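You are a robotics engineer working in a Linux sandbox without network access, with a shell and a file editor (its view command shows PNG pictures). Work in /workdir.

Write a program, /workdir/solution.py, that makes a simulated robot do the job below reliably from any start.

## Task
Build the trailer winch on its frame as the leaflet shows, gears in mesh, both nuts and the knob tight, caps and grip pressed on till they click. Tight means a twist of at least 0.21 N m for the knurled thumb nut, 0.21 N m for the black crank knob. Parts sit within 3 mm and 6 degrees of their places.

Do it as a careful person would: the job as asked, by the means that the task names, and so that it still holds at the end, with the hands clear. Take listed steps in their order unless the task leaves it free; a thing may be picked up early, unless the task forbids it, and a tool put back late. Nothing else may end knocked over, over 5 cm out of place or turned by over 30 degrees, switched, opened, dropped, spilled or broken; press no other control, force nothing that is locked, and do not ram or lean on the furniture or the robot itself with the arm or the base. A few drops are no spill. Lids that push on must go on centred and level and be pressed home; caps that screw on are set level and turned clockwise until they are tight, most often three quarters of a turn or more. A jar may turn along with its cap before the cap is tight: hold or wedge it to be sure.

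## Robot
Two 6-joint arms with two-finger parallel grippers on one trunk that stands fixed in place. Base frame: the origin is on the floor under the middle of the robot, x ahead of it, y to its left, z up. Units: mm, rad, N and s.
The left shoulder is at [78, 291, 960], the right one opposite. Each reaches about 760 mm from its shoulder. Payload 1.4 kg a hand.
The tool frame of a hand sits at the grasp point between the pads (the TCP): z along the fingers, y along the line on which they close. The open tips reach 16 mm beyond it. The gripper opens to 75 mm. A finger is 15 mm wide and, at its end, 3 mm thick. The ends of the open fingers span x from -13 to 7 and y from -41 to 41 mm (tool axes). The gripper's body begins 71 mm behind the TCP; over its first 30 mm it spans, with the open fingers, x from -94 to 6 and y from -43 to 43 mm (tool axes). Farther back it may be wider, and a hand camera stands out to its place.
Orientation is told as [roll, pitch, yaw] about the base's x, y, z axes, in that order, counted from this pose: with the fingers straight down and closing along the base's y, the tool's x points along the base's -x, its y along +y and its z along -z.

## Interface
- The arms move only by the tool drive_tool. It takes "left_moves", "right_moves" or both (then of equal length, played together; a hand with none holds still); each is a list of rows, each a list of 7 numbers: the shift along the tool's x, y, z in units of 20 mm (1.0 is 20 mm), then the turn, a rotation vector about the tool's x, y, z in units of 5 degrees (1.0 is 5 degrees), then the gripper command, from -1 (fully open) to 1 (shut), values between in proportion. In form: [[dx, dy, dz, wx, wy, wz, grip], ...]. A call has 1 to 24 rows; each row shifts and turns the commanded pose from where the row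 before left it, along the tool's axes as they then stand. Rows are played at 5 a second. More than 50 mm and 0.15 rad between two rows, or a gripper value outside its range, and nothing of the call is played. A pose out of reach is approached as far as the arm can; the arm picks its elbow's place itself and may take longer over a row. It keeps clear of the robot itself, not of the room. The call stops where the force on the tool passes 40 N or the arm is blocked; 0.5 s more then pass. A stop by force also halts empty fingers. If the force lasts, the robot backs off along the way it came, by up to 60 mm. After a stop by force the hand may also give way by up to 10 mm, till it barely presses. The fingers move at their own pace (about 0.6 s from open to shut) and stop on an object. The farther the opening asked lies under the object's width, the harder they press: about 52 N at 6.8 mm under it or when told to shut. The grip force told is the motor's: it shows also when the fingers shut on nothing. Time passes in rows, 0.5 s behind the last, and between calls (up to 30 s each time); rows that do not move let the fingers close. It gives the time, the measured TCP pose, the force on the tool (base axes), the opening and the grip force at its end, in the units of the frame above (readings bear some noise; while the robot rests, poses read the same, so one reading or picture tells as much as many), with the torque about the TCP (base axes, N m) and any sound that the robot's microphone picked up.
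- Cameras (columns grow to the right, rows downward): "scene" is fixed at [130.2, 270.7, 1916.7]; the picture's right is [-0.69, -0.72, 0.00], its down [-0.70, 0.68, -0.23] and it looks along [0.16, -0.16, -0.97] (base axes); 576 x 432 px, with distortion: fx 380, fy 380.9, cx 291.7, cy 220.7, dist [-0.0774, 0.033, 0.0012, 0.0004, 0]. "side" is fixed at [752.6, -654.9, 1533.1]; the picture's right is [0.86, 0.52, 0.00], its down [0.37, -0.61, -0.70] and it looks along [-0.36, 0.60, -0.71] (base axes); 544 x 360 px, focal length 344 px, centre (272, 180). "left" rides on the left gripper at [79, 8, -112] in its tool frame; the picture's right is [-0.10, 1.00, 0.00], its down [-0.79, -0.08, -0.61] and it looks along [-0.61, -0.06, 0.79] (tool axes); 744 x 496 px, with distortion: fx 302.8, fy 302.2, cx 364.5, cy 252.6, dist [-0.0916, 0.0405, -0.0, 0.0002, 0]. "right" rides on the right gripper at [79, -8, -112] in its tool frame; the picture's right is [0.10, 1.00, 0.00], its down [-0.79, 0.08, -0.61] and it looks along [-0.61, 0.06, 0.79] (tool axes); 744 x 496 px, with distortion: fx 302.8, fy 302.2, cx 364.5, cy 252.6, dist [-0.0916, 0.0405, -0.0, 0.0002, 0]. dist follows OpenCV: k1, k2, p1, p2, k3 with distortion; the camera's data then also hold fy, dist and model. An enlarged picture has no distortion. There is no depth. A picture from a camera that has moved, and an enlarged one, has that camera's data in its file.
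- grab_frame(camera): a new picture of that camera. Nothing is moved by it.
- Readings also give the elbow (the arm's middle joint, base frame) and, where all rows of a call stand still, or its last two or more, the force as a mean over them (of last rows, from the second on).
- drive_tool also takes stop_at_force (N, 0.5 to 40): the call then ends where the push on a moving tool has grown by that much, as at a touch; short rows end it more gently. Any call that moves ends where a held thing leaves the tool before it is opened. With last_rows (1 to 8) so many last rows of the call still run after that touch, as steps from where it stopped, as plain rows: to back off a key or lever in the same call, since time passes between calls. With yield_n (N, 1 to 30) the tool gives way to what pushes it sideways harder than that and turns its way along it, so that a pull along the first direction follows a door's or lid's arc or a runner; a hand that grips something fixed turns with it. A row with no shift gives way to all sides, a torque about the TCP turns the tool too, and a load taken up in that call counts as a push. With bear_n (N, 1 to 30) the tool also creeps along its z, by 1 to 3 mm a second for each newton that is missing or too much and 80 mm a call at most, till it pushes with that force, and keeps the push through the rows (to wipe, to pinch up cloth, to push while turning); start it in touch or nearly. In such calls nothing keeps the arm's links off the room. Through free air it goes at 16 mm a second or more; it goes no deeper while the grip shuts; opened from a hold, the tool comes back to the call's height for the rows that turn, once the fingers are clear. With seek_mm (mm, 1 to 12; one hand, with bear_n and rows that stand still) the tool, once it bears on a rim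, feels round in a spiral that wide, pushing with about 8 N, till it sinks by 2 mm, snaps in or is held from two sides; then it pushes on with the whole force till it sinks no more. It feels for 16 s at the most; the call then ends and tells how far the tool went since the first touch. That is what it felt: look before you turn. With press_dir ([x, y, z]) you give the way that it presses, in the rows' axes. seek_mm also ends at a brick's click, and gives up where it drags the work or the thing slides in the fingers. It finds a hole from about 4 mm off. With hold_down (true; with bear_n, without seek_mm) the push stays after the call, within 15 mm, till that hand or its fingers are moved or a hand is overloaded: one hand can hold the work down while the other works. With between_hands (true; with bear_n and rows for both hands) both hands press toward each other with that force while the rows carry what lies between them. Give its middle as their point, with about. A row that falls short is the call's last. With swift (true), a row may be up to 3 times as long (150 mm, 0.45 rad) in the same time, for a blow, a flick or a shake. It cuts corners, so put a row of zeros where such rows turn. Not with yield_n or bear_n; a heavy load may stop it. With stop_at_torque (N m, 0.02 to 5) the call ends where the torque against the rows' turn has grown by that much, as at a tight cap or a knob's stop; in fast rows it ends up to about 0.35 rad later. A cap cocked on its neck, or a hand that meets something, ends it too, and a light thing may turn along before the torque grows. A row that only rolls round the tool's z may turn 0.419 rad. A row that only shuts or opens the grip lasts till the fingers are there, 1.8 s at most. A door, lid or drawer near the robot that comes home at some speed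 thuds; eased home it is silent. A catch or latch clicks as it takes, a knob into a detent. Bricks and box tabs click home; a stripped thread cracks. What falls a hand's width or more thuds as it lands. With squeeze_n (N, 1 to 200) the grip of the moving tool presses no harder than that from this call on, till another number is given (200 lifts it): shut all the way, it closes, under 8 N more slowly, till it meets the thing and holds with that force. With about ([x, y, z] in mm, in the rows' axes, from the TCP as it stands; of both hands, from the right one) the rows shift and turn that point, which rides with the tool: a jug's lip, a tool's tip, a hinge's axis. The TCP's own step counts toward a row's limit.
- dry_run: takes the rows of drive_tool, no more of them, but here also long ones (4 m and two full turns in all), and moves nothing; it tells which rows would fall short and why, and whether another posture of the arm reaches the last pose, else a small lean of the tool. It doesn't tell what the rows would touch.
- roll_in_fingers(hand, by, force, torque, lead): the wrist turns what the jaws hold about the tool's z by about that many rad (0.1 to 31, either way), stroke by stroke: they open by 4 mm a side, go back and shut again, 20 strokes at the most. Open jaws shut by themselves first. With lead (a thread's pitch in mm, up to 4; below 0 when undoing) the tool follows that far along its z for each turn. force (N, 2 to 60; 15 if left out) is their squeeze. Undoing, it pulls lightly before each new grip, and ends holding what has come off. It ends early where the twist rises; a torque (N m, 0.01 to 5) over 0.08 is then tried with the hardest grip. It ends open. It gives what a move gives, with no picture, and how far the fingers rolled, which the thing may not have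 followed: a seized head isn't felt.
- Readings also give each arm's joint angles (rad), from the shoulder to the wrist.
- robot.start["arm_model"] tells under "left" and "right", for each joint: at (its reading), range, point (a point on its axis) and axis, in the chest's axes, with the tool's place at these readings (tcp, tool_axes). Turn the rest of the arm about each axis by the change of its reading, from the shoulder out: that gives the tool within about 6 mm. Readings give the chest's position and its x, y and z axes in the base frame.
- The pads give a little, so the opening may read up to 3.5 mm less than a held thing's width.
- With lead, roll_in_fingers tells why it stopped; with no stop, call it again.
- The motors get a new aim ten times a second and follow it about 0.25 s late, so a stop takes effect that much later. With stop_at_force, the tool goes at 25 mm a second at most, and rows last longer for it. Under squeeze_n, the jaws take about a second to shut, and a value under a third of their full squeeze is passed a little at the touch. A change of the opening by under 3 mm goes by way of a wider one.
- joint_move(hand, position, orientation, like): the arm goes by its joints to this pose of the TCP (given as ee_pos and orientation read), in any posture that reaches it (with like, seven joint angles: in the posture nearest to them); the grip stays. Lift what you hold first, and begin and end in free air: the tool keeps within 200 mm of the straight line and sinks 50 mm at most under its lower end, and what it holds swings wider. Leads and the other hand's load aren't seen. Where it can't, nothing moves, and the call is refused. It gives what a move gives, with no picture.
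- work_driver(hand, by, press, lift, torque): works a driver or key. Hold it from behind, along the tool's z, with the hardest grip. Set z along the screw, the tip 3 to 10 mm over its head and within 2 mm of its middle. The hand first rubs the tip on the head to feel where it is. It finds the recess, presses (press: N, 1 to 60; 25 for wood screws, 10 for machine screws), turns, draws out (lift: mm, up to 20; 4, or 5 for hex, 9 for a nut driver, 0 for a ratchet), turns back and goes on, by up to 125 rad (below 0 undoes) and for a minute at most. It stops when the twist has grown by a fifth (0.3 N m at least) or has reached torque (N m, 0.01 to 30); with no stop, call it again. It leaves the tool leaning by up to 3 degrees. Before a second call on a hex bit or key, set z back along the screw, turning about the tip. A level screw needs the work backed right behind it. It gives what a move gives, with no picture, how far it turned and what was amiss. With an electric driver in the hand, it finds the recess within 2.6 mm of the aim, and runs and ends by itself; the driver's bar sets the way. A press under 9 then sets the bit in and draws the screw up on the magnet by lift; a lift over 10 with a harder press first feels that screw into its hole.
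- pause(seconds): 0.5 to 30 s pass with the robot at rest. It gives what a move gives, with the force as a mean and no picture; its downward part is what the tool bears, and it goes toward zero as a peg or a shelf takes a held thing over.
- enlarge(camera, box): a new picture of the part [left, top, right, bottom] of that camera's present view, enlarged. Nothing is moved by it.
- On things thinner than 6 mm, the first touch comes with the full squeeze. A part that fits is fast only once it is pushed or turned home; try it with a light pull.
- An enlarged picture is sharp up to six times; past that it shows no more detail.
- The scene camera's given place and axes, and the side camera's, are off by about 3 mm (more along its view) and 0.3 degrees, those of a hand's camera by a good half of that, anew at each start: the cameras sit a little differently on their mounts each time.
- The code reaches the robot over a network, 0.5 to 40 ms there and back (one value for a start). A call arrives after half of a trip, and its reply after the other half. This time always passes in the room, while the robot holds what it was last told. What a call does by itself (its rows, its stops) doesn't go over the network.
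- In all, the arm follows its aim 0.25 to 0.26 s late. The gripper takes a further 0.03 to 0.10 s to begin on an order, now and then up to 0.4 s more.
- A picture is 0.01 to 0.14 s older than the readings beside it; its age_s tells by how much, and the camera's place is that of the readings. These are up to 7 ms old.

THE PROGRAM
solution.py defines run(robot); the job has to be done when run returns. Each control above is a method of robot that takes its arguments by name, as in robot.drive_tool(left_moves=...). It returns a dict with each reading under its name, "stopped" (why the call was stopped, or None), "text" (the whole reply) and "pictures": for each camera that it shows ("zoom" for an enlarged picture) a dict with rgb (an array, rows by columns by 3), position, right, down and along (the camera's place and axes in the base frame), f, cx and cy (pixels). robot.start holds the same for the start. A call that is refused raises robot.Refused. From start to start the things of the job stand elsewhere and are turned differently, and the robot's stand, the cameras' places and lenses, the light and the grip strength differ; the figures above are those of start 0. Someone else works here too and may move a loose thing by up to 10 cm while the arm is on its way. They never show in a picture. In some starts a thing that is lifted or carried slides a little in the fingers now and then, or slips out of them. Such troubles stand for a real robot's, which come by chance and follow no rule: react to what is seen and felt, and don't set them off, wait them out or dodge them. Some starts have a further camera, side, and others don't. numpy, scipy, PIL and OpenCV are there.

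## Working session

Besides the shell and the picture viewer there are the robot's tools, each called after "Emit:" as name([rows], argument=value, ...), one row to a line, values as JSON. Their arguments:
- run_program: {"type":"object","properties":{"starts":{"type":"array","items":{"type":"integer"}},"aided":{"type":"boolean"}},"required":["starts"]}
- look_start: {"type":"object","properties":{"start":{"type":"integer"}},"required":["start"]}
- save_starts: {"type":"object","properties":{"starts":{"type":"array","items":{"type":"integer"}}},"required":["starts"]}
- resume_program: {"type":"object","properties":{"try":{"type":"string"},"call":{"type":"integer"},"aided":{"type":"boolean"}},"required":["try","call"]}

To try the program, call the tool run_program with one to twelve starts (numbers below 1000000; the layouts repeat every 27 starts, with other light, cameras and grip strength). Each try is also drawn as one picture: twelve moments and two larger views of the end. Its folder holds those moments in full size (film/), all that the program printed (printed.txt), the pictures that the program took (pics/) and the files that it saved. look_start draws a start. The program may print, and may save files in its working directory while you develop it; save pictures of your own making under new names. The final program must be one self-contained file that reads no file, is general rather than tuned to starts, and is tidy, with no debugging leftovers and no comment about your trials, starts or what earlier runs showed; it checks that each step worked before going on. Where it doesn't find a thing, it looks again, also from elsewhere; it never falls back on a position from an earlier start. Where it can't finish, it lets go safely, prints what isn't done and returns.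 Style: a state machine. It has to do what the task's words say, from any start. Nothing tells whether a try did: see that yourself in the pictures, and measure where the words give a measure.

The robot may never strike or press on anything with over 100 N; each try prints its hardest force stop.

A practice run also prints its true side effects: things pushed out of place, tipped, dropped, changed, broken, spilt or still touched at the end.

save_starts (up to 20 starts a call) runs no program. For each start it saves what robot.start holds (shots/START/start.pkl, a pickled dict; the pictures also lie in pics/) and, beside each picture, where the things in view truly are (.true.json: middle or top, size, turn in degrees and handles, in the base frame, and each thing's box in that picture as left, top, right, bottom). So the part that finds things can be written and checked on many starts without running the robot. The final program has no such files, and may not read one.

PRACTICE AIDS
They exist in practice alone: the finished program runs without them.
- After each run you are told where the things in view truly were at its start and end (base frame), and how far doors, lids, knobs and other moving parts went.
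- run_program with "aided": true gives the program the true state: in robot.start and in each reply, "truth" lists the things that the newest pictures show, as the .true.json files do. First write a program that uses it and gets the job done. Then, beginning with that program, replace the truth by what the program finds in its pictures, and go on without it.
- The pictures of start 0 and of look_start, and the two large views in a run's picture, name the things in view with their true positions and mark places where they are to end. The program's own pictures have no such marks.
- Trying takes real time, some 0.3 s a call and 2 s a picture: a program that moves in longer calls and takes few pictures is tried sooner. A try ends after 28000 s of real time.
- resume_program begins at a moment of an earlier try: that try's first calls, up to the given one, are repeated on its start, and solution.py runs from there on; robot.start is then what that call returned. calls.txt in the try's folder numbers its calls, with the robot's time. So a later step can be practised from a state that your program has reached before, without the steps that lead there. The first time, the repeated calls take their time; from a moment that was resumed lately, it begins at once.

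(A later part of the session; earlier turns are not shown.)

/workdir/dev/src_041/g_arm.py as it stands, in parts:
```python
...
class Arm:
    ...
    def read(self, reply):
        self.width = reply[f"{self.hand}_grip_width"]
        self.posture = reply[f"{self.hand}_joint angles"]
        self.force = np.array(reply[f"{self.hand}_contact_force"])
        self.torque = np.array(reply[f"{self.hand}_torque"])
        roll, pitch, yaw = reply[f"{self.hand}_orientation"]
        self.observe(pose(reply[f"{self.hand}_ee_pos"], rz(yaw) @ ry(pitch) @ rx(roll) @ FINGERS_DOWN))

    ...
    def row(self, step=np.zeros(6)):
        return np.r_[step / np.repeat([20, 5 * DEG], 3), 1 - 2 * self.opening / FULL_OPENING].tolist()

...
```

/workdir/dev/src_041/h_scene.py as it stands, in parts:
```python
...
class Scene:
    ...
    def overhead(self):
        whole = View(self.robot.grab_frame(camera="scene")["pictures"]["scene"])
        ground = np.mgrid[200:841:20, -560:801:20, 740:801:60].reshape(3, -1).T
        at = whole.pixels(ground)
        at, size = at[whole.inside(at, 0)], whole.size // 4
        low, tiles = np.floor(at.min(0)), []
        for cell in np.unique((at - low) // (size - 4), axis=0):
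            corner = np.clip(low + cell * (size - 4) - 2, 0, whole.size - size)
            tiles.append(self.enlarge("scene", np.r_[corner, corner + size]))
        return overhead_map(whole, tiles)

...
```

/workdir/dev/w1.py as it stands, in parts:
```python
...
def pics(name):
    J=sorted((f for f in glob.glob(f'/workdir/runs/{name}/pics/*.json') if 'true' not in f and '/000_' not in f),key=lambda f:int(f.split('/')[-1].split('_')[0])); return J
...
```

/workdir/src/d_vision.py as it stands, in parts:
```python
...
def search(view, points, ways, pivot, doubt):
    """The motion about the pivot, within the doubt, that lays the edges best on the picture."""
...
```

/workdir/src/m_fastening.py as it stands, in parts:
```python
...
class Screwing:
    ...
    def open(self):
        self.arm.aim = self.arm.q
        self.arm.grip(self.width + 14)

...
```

View /workdir/view/l003.png

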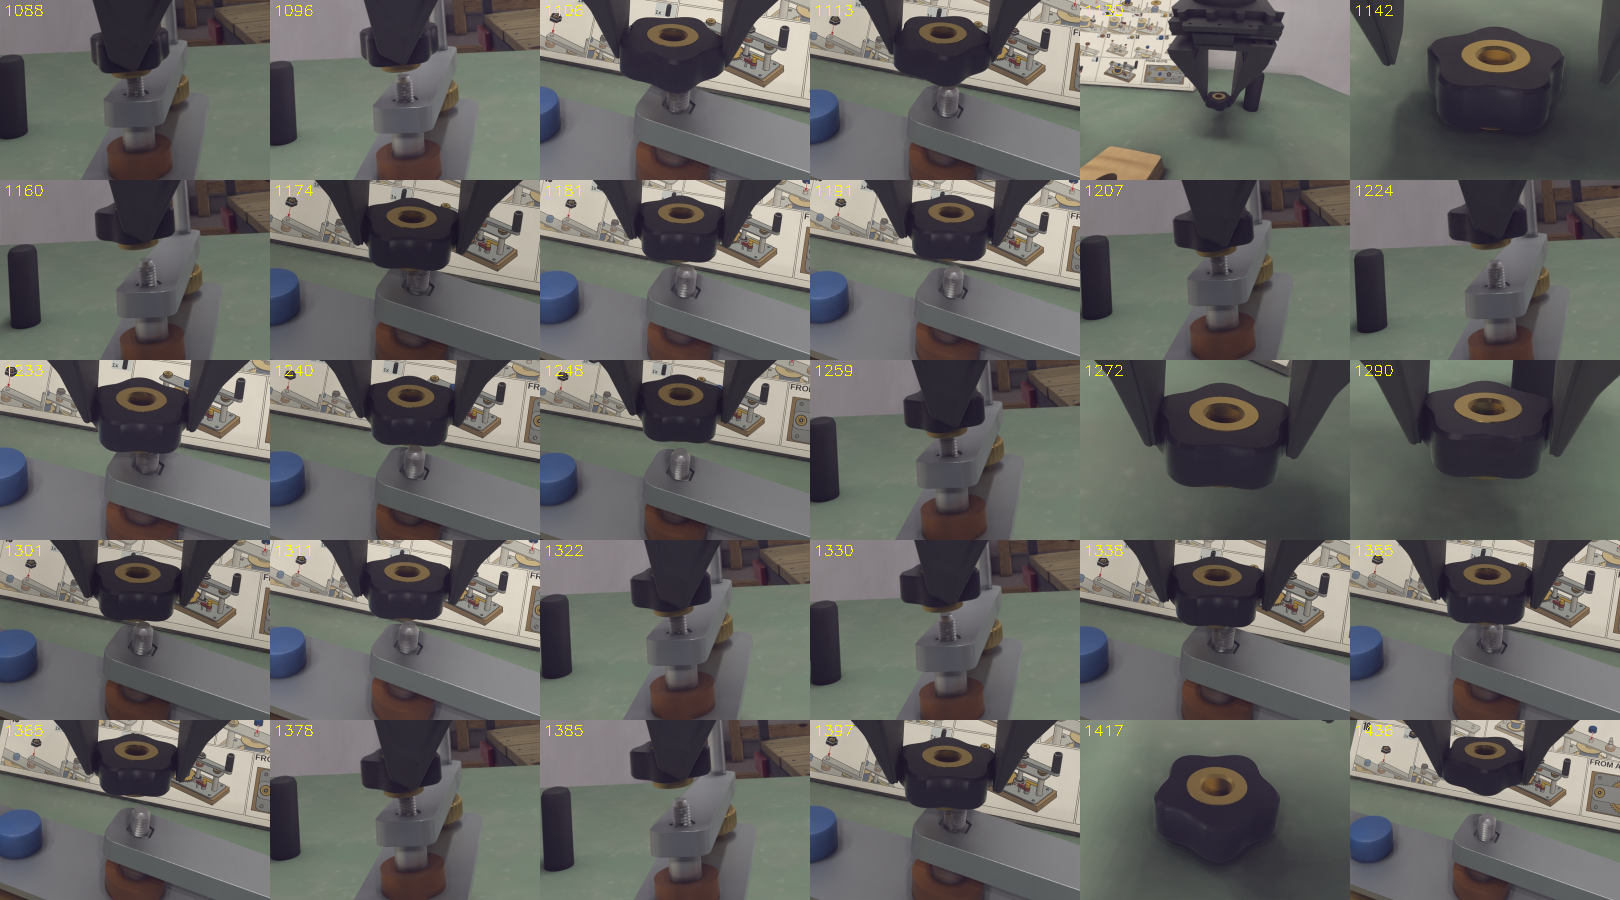

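```bash
cd /workdir; python3 - <<'E'
import re,glob
for d in sorted(glob.glob('runs/034_*')+glob.glob('runs/029_*')+glob.glob('runs/028_*')):
    try: N=open(d+'/notes.txt').read().split('\n')
    except: continue
    kind=None; row=[]; want=False
    for l in N:
        m=re.search(r'CHECKPOINT (\w+) (.*)',l)
        if m:
            kind=m[2] if m[1]=='fit' else None
        if kind in('knob','nut'):
            if 'nudged' in l: want=True
            if want and ' off ' in l:
                v=[float(x) for x in re.search(r'off \[(.*?)\]',l)[1].split()]; row.append('%s %.1f/%.1f'%(kind[0],(v[0]**2+v[1]**2)**.5,v[2])); want=False
        m=re.search(r'CHECK (knob|nut)\[.*?\] \[(.*?)\]',l)
        if m: row.append('(%.1f)'%float(m[2].split()[2]))
    if row: print(d[5:],*row)
E
cd dev; python3 - <<'E'
from w1 import *
J=pics('041_start1042'); A=[l.split() for l in open('/workdir/runs/041_start1042/calls.txt')]; C=[c for c in A if c[3] in('enlarge','grab_frame')]
F=dict(zip([int(c[0]) for c in C],J)); print([c for c in F if 1440<c<1600])
I=[]
for c in (1088,1207,1259,1322,1378)+tuple([c for c in F if 1520<c<1590][:13]):
    im=cv2.resize(cv2.imread(F[c][:-4]+'png'),(420,280),interpolation=3)[::-1,::-1][:,80:350].copy(); cv2.putText(im,str(c),(3,15),0,.5,(0,255,255),1); I.append(im)
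cv2.imwrite('../view/l004.png',np.vstack([np.hstack(I[i:i+6]) for i in range(0,18,6)]))
E
grep -n -A5 "def knob_shape\|def nut_shape\|def crank_shape" ../src/c_parts.py
```

```text
028_start17 n 0.2/-3.4 (7.5) n 0.6/-2.9 (7.9) k 0.7/-3.3 (6.9)
028_start19 n 0.1/-3.5 (7.2) n 0.5/-3.2 (7.0)
028_start20 n 1.3/-3.2 (7.4) n 1.0/-3.4 (7.5) (5.2) (4.7) (4.8) (3.2) (2.7) (2.6) (1.1) (1.2) (1.1) k 0.5/-2.8 (7.4)
028_start21 n 0.7/-3.2 (7.5) n 0.1/-2.9 (8.1) (0.0) k 0.3/-2.7 (7.6)
028_start23 n 0.4/-3.4 (7.8) (3.8) (2.8) (1.4) (1.3) (1.4) (1.4) (0.4) (0.1) n 0.2/-3.5 (7.7) k 1.4/-3.2 (7.2)
028_start24 n 0.2/-3.8 (7.5) n 0.5/-3.2 (7.2) k 0.9/-0.7 k 2.0/-4.0 (7.2)
028_start5 n 0.5/-3.5 (7.4) n 0.5/-3.2 (7.7) k 1.8/-4.0 (7.2)
028_start7 n 0.1/-2.9 (7.8) n 0.7/-2.3 (8.4) k 0.6/-2.8 (7.3)
028_start8 n 0.1/-3.4 (7.5) n 0.3/-3.3 (7.3) k 0.8/-2.6 (7.5)
029_start20 n 1.0/-4.1 (6.9) n 0.5/-3.4 (8.0)
034_start217 n 1.1/-3.7 (7.5) n 1.0/-3.2 (7.7) k 0.5/-3.1 (7.1)
034_start218 n 0.5/-3.4 (8.0) n 0.5/-3.0 (7.5) k 1.2/-2.5 (7.5)
034_start219 n 1.1/-4.0 (7.2) n 0.2/-3.1 (7.8) k 0.4/-3.1 (7.4)
034_start220 n 0.2/-2.9 (7.7) n 0.5/-3.6 (6.9) k 1.3/-2.6 (7.3)
034_start222 n 0.3/-3.4 (7.4) n 0.5/-3.3 (7.7) k 0.4/-2.6 (7.4)
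034_start225 n 0.1/-3.3 (7.2) n 2.0/0.5 n 0.6/-2.9 (7.9) k 0.8/-2.9 (7.7)
034_start227 n 0.3/-3.3 (7.5) n 0.1/-3.4 (7.4) k 0.6/-2.9 (7.2)
034_start228 n 0.9/-3.9 (7.4) n 0.6/-3.2 (7.9) k 0.4/-3.2 (7.4)
034_start235 n 0.2/-3.6 (7.5) n 0.5/-3.1 (7.9) k 0.1/-3.0 (7.2)
034_start238 n 1.2/-3.7 (7.7) n 0.7/-2.6 (8.3) k 1.8/-2.5 k 0.8/0.1 k 1.1/-2.7 (8.1)
034_start239 n 0.2/-3.2 (7.3) n 1.3/-3.8 (7.2) k 0.6/-2.8 (7.5)
034_start242 n 0.4/-3.4 (7.5) n 0.4/-3.2 (7.7) k 1.5/-2.7 (7.4)
[1451, 1452, 1455, 1458, 1459, 1468, 1469, 1472, 1475, 1476, 1484, 1485, 1498, 1501, 1502, 1508, 1509, 1513, 1514, 1517, 1520, 1529, 1547, 1564, 1584]
59:def crank_shape():
60-    outline = rounded(138.3, 26, 6.3, (56.15, 0))
61-    outline[:, 1] -= 2.9 * np.sign(outline[:, 1]) * (outline[:, 0] > 50)
62-    s = Shape().prism(outline, 0, 10).rim(hexagon(10.6), 10).pin(5, 10, 50, 4.2, 1, CRANK_PIN)
63-    s.box((-11, -11.3, 0), (50, 11.3, 10)).box((40, -9.6, 0), (122, 9.6, 10))
64-    return s.paint("white", rounded(85, 10, 5, (55, 0)), 10)
--
67:def nut_shape():
68-    s = Shape().rod(9, 0, 5).rim(circle(14.35), 5.05, -1).flank(14.8, 5, 13).core(14.5, 5, 12.6)
69-    return s.core(13.2, 5, 14).holes(14, 5, 13.6).bore(5).paint("brass", circle(9), 14)
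70-
71-
72:def knob_shape():
73-    s = Shape().rod(9, 0, 5).rim(lobed(17, 3), 4.5, -1).rim(lobed(17, 3), 15.8)
74-    for lobe in polar(11.8, np.arange(18, 360, 72) * DEG):
75-        s.flank(6, 5, 15, lobe).core(5.9, 5.3, 14.5, lobe)
76-    s.core(14, 4.5, 15.8).holes(16, 8.4, 5.05).bore(5)
77-    return s.paint("black", circle(11), 16).paint("brass", circle(6.6), 16)Traceback (most recent call last):
  File "<stdin>", line 7, in <module>
    return _nx.concatenate(arrs, 1, dtype=dtype, casting=casting)
           ~~~~~~~~~~~~~~~^^^^^^^^^^^^^^^^^^^^^^^^^^^^^^^^^^^^^^^
ValueError: need at least one array to concatenate
```

View /workdir/view/l004.png

```text
The path /workdir/view/l004.png does not exist. Please provide a valid path.
```

```bash
cd /workdir && wc -l src/*.py && cat src/l_skills.py
```

```text
   166 src/a_geometry.py
   190 src/b_shapes.py
   211 src/c_parts.py
   232 src/d_vision.py
   203 src/e_survey.py
    64 src/f_tracker.py
   360 src/g_arm.py
   276 src/h_scene.py
   162 src/i_routes.py
   428 src/j_plans.py
    96 src/k_steps.py
   370 src/l_skills.py
   262 src/m_fastening.py
   252 src/n_main.py
  3272 total
from k_steps import *

# ------------------------------------------------------------------ skills

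SQUEEZE = 30
MOST_GIVE = 88.0    # a tool that stays much farther behind its command counts as blocked
# How built-in parts may lean and turn when they are touched.
PLAY = {"shaft": spread(0.2, 0.2, 0.1, 0.012, 0.012, 0.08), "crank": spread(0.5, 0.5, 0.5, 0.02, 0.05, 0.05),
        "pawl": spread(0.3, 0.3, 0.3, 0.02, 0.02, 0.08)}


def slid(thing):
    """How far a held thing may have slid and rolled between the pads."""
    carry = adjoint(inv(thing.local) @ pose((0, 0, 10)))
    return carry @ spread(2.5, 0.5, 2.5, 0.03, 0.08, 0.03) @ carry.T + spread(0, 0, 0, 0, 0, 0.06)


def headroom(scene, thing, place):
    """How far above that place the thing is clear of all that stands close by."""
    outline = apply(place, part_skin(thing.kind))[::4] * (1, 1, 0)
    outline = np.vstack([outline, np.c_[circle(25, place[:2, 3])[::8], np.zeros(12)]])
    things = neighbours(scene, place[:3, 3], thing, scene.leaflet)
    for height in range(160, 0, -10):
        if clearance(outline + UP * (place[2, 3] + height), things) < 12:
            return height + 10
    return 10


def reach_over(scene, arm, tool, height):
    """Brings the tool above that pose, with the way down to it free."""
    goal = arm.reach(raised(tool, height), EASY_ELBOW)
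    travel(scene, arm, goal, np.linspace(goal, arm.reach(tool), 4))


def watch(scene, arm, thing, extra, any_turn=False):
    if not scene.look_at(arm, thing, extra, any_turn) and not scene.look_at(arm, thing, 5 * extra):
        raise Lost(f"the {thing.kind} is not in sight")


def close_on(scene, thing, grasp, extra):
    """Grips the thing where it stands."""
    arm = grasp.arm
    arm.opening = grasp.opening
    goal = thing.pose @ grasp.tool
    reach_over(scene, arm, goal, max(corners_of(thing)[:, 2].max() - goal[2, 3] + 38, 30))
    watch(scene, arm, thing, extra)
    arm.slide(raised(thing.pose @ grasp.tool, 5))
    watch(scene, arm, thing, extra / 4)
    goal = thing.pose @ grasp.tool
    arm.settle(goal, above=5, within=1.3)
    arm.sink(arm.at[2] - goal[2, 3])
    note("  take err", apply(inv(goal), arm.at))
    arm.grip(0, SQUEEZE)
    note("  width", arm.width, "of", grasp.hold.width, apply(inv(goal), arm.at))
    if abs(arm.width + 1 - grasp.hold.width) > 4.5:
        raise Lost(f"the fingers missed the {thing.kind}")


def stand_clear(scene, arm, thing):
    """Has the arm leave room for the thing to be lifted."""
    make_way(scene, arm, np.vstack([part_balls(thing, raised(thing.pose, height)) for height in (0, 40, 80)]))


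def take(scene, thing, grasp):
    arm = grasp.arm
    stand_clear(scene, arm.partner, thing)
    close_on(scene, thing, grasp, standing_doubt(thing, 3, 1))
    height = 25 if thing.carrier is None else headroom(scene, thing, thing.pose)
    attach(scene, arm, thing, grasp.tool)
    arm.slide(raised(arm.pose, height), 6)
    watch(scene, arm, thing, slid(thing))


def attach(scene, arm, thing, tool):
    """Notes that the pads have centred the thing between them and carry it."""
    tracker = scene.tracker
    tracker.hand_over(thing, arm)
    between_pads, carry = thing.pose @ tool, adjoint(tool)
    tracker.loosen(thing, carry @ spread(0.5, 2, 0.5, 0.02, 0.015, 0.02) @ carry.T)
    tracker.measure(tracker.slopes(thing, arm, between_pads)[1:2],
                    -apply(inv(arm.pose), between_pads[:3, 3])[1:2], spread(0.4))
    arm.held, arm.held_width = thing, arm.width
    arm.load = WEIGHTS.get(thing.kind, 0.2), apply(thing.local, thing.shape.middle)


def let_go(scene, arm, carrier, spare=10.0):
    arm.unload(carrier)
    arm.aim = arm.q
    arm.grip(arm.width + spare)


def set_down(scene, arm, place):
    thing = arm.held
    reach_over(scene, arm, place @ inv(thing.local), 25)
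    scene.look_around(arm)
    scene.look_at(arm, thing, slid(thing))
    goal = place @ inv(thing.local)
    arm.slide(raised(goal, 5))
    arm.sink(arm.at[2] - goal[2, 3] + 1)
    let_go(scene, arm, None, ELBOW_ROOM)
    thing.local = pose((*thing.at[:2], place[2, 3]), rz(yaw_of(thing.pose @ inv(place))) @ place[:3, :3])
    scene.tracker.enter(thing, standing_doubt(thing, 1.5))
    one_finger_under = abs(arm.pose[2, 1]) > 0.6
    if one_finger_under:
        arm.slide(drawn_back(arm.pose), 4)
    arm.slide(raised(arm.pose, np.ptp(corners_of(thing)[:, 2]) + 15))


def drag(scene, thing, arm, tool, shift):
    """Hooks the thing with shut fingers and draws it along the bench."""
    planned, tip = thing.at.copy(), hook_of(tool[:3, :3])
    arm.opening, arm.squeeze = 0, SQUEEZE
    reach_over(scene, arm, tool, 30)
    watch(scene, arm, thing, standing_doubt(thing, 3, 1))
    arm.slide(shifted(tool, thing.at - planned + 8 * UP))
    scene.look_at(arm, thing)
    tool = shifted(tool, thing.at - planned)
    arm.settle(tool, tip, above=6, within=1.5)
    arm.sink(arm.at[2] - tool[2, 3] + 1, 5)
    with arm.bearing(3, tip):
        arm.play([arm.reach(tool)] * 2)
        note("  bearing", apply(arm.pose, tip) - apply(tool, tip), arm.force)
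        arm.follow([arm.reach(shifted(tool, part)) for part in np.linspace(0, shift, int(norm(shift) / 5) + 2)])
    note("  dragged", apply(arm.pose, tip) - apply(shifted(tool, shift), tip), arm.force)
    arm.play([arm.q] * 2)
    arm.slide(shifted(arm.pose, 35 * UP + 20 * unit(shift)))
    thing.local = shifted(thing.local, shift)
    scene.tracker.loosen(thing, standing_doubt(thing, 4))
    watch(scene, arm, thing, standing_doubt(thing, 6), any_turn=True)


def take_by_rim(scene, thing, grasp, pinch):
    """Pinches the rim of a fallen disc, and lifts it."""
    arm, planned = grasp.arm, thing.at.copy()
    arm.opening = PINCH_OPENING
    stand_clear(scene, arm.partner, thing)
    reach_over(scene, arm, drawn_back(pinch), 40)
    watch(scene, arm, thing, standing_doubt(thing, 3, 1))
    pinch = shifted(pinch, thing.at - planned)
    arm.slide(drawn_back(pinch))
    arm.settle(drawn_back(pinch), within=1.5)
    arm.slide(pinch, 4)
    note("  pinch", arm.at - pinch[:3, 3], arm.force)
    arm.grip(0)
    note("  pinched", arm.at - pinch[:3, 3], arm.force, arm.width)
    if arm.width > 10:
        raise Lost(f"the fingers missed the {thing.kind}")
    thing.local = arm.pose @ inv(grasp.tool)
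    attach(scene, arm, thing, grasp.tool)
    arm.slide(raised(arm.pose, 50), 6)


def back_off(scene, arm):
    """After a mishap: opens a hand that carries nothing, and raises the hand clear."""
    arm.aim = arm.q
    with contextlib.suppress(Stopped, Lost):
        if arm.held:
            arm.grip(0, arm.squeeze)
    with contextlib.suppress(Stopped, Lost):
        if not arm.held:
            arm.grip(arm.opening or arm.width + 14)
    if arm.at[2] < 930:
        path = arm.line(raised(arm.pose, min(960 - arm.at[2], 110 if arm.held else 60)), 10)
        with contextlib.suppress(Stopped, Lost):
            arm.follow(path)


def push_till_click(arm, tool, point, forces):
    """Pushes a point of the tool down toward that pose, harder and harder; tells whether something clicked."""
    clicks, goal = arm.clicks, arm.reach(raised(tool, -1))
    give = norm(jacobian(chain(goal), chain(goal)[-1, :3, 3])[:3] @ arm.give(goal, 1, point))
    with contextlib.suppress(Stopped):
        for force in np.minimum(forces, MOST_GIVE / give):
            with arm.bearing(force, point):
                arm.play([goal] * 3)
            note("  push", force, arm.clicks - clicks, arm.at - tool[:3, 3], arm.force)
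            if arm.clicks > clicks or arm.at[2] < tool[2, 3] - 6:
                break
    arm.play([arm.q] * 2)
    return arm.clicks > clicks


class Fitting:
    """Puts the part in one hand on its pin while the other hand's camera looks on."""

    def __init__(self, scene, arm, step, tool):
        self.scene, self.arm, self.step, self.thing = scene, arm, step, arm.held
        self.helper, self.guide = arm.partner, scene.one(step.guide)
        self.wobbly = scene.one("crank") if step.kind == "knob" else self.guide
        self.yaw = nearest_seat(scene, step, tool @ self.thing.local)
        self.clicks = arm.clicks
        self.over = max(headroom(scene, self.thing, self.place(0)), step.depth + 15)

    def place(self, height):
        return seat_of(self.scene, self.step, self.yaw) @ pose(UP * height)

    def tool(self, height):
        return self.place(height) @ inv(self.thing.local)

    @property
    def height(self):
        return apply(inv(self.place(0)), self.thing.at)[2]

    @property
    def aside(self):
        return norm(apply(inv(self.place(0)), self.thing.at)[:2])

    @property
    def threaded(self):
        return self.height < self.step.depth - 7 and self.aside < 8

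    @property
    def clicked(self):
        return self.arm.clicks > self.clicks

    def approach(self):
        scene, arm = self.scene, self.arm
        reach_over(scene, arm, self.tool(0), self.over)
        mouth = self.tool(self.step.depth + 4)
        radius = min(self.thing.shape.bounds[1, 1], 14)
        points = apply(self.place(self.step.depth),
                       [(*p, z) for r, z in ((4, -3), (radius, 5), (radius, 14)) for p in circle(r)[::9]])
        keep_off = swept(arm, [arm.reach(self.tool(h)) for h in (0, self.over / 2, self.over + 20)])
        screens = [t for t in scene.things if t not in (self.thing, self.guide)] + arm.gripper(mouth)
        path = vantage(scene, self.helper, points, screens, keep_off, (mouth @ arm.mount)[:3, 3])
        self.helper.opening = FULL_OPENING
        if path:
            self.helper.follow(path)
        elif self.helper.width < FULL_OPENING - 5:
            self.helper.grip(FULL_OPENING)

    def look(self, *arms):
        """Sees the part and the top of its pin in the same pictures."""
        scene, seen = self.scene, set()
        for arm in arms:
            pin = apply(self.place(min(self.step.depth, self.height)),
                        list(itertools.product((-12, 12), (-12, 12), (-25, 5))))
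            view = scene.picture(arm, np.vstack([pin, corners_of(self.thing)]))
            extras = {scene.one("frame"): None, self.guide: None,
                      self.wobbly: PLAY.get(self.wobbly.kind), self.thing: slid(self.thing)}
            seen |= {thing for thing, extra in extras.items() if scene.sight(view, thing, extra) > ENOUGH}
            show(scene.aimed(view), [self.thing, self.guide])  # DEV
        note("  off", step_of(inv(self.place(self.step.depth)) @ self.thing.pose) * (1, 1, 1, 57.3, 57.3, 57.3), "sd",
             np.sqrt(np.diag(scene.tracker.expect(scene.tracker.slopes(self.thing, self.guide, self.thing.pose))))[:3])
        if self.thing not in seen:
            watch(scene, self.arm, self.thing, 3 * slid(self.thing))
        if self.guide not in seen and self.guide.kind == "crank":
            watch(scene, arms[0], self.guide, 4 * PLAY["crank"])

    def line_up(self):
        arm, depth = self.arm, self.step.depth
        self.look(arm)
        if self.step.gates[0] > depth:
            arm.slide(self.tool(self.step.gates[0] + 8))
            arm.settle(self.tool(self.step.gates[0]), self.thing.local[:3, 3], above=6, within=1.5)
        arm.slide(self.tool(depth + 7))
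        for _ in range(3):
            before = self.thing.local
            self.look(self.helper, arm)
            arm.settle(self.tool(depth - 1), self.thing.local[:3, 3], above=6)
            if distance_between(before, self.thing.local, 50) < 3:
                break

    def report(self, tag):  # DEV
        note("  " + tag, step_of(inv(self.place(0)) @ self.thing.pose) * (1, 1, 1, 57.3, 57.3, 57.3),  # DEV
             self.arm.force, self.arm.width)  # DEV

    def enter(self):
        """Sinks onto the top of the pin; tells whether the part has caught it."""
        arm, depth = self.arm, self.step.depth
        self.report("lined up")  # DEV
        arm.sink(self.height - depth + 5.5, 3)
        self.report("sunk")  # DEV
        if self.height > depth - 3 or self.step.fix == "screw":
            with arm.bearing(1.2 if self.guide.kind == "crank" else 3, self.thing.local[:3, 3]):
                arm.shiver(arm.reach(self.tool(self.height - 1)), 6)
            self.report("nudged")  # DEV
        if self.height < depth - 4 and self.aside < 2.5 and not self.step.fix:
            return True
        self.look(self.helper, arm)
        return self.aside < (1.8 if self.height > depth - 3 else 3.0)

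    def stir(self, radius, twist):
        """Leans on the part and stirs it, so that it finds its way down."""
        arm, path, low = self.arm, [], self.place(self.height - 8)
        for angle in np.arange(13) * np.pi / 3:
            stir = upright(*polar(radius * min(1, 0.5 + angle / 8), angle), 0, twist * np.sin(angle / 2))
            path.append(arm.reach(low @ stir @ inv(self.thing.local)))
        arm.follow([*path, arm.reach(low @ inv(self.thing.local))])

    def lower(self, height, slack):
        """Goes down to that height over the seat; tells whether it got within the slack of it."""
        twist = 4 * DEG if self.thing.kind in ("shaft", "crank", "ring") else 0.0
        self.arm.slide(self.tool(height - 1.5), 7)
        self.report("lowered")  # DEV
        for radius in (0, 1.5, 3.0):
            if self.height < height + slack:
                break
            if radius:
                self.stir(radius, twist * radius)
            if self.height > height + 8:
                self.arm.slide(self.tool(max(height, self.height - 25)), 7)
            self.arm.shiver(self.arm.reach(self.tool(max(height - 3, self.height - 12))), 6)
            self.report("wiggled")  # DEV
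        return self.height < height + slack and self.aside < 4.5

    def drop(self):
        """How far above its seat the part has to be let go."""
        things = neighbours(self.scene, self.place(0)[:3, 3], self.thing)
        return min(drop_height(self.tool(0), self.arm.width, things, self.step.depth)[0], self.step.depth - 6)

    def ease(self):
        """Lifts a part that has caught on its way down, and brings it in line again."""
        height = self.height + 5
        self.arm.slide(self.tool(height), 5)
        self.look(self.helper, self.arm)
        self.arm.shiver(self.arm.reach(self.tool(height)))

    def work_down(self, height, slack):
        for _ in range(2):
            if self.lower(height, slack):
                return True
            if not self.threaded:
                return False
            self.ease()
        return self.lower(height, slack)

    def go_home(self):
        """Takes the part down as far as the gripper can follow it; tells whether it may be let go."""
        depth = self.step.depth
        if self.step.fix == "screw":
            return self.height < depth - 1.5
        for gate in self.step.gates:
            if self.drop() + 20 < gate < self.height + 12 and not self.work_down(gate - 12, 7):
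                return self.threaded
        if self.step.fix == "press":
            if not self.work_down(0, min(depth - 2, 8)):
                return False
            if not self.clicked:
                push_till_click(self.arm, self.tool(0), self.thing.local[:3, 3], (5, 10, 15, 20))
            return True
        if self.thing.kind == "ring" and self.height > 60:
            self.arm.slide(self.tool(max(self.drop(), 50)), 7)
            self.scene.look_at(self.helper, self.guide, PLAY["shaft"])
            self.look(self.arm)
        drop = self.drop()
        note("  drop", drop)
        return self.work_down(drop, min(3 + drop, 7)) or self.threaded

    def release(self):
        let_go(self.scene, self.arm, self.guide)
        self.arm.slide(raised(self.arm.pose, max(self.over - self.height, 25)))

    def check(self):
        """Looks where the part has come to rest; tells whether it is on its pin."""
        scene, thing = self.scene, self.thing
        fell = np.clip(self.height, 0, 25)
        yaw = yaw_of(inv(self.guide.pose) @ thing.pose)
        thing.carrier, thing.local = self.guide, upright(*self.step.at, self.step.seat, yaw)
        scene.tracker.enter(thing, spread(0.4, 0.4, 0.7, 0.01, 0.01, 0.03))
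        extra = spread(0.3, 0.3, 3 + fell / 2.5, 0.03, 0.03, 0.1)
        seen = [scene.look_at(arm, thing, extra, thing.kind == "drum") for arm in (self.arm, self.helper)]
        self.report("CHECK " + thing.kind + str(seen))  # DEV
        if any(seen):
            return True
        poses = [thing.pose @ pose(UP * height) for height in np.arange(0, self.step.gates[0] + 4, 6)]
        scene.tracker.loosen(thing, spread(1, 1, 2, 0.02, 0.02, 0.1))
        view = scene.picture(self.helper, np.vstack([corners_of(Thing(thing.kind, place)) for place in poses]))
        scene.find_among(view, thing, poses)
        return scene.sight(view, thing, extra) > 1.5 * ENOUGH
```

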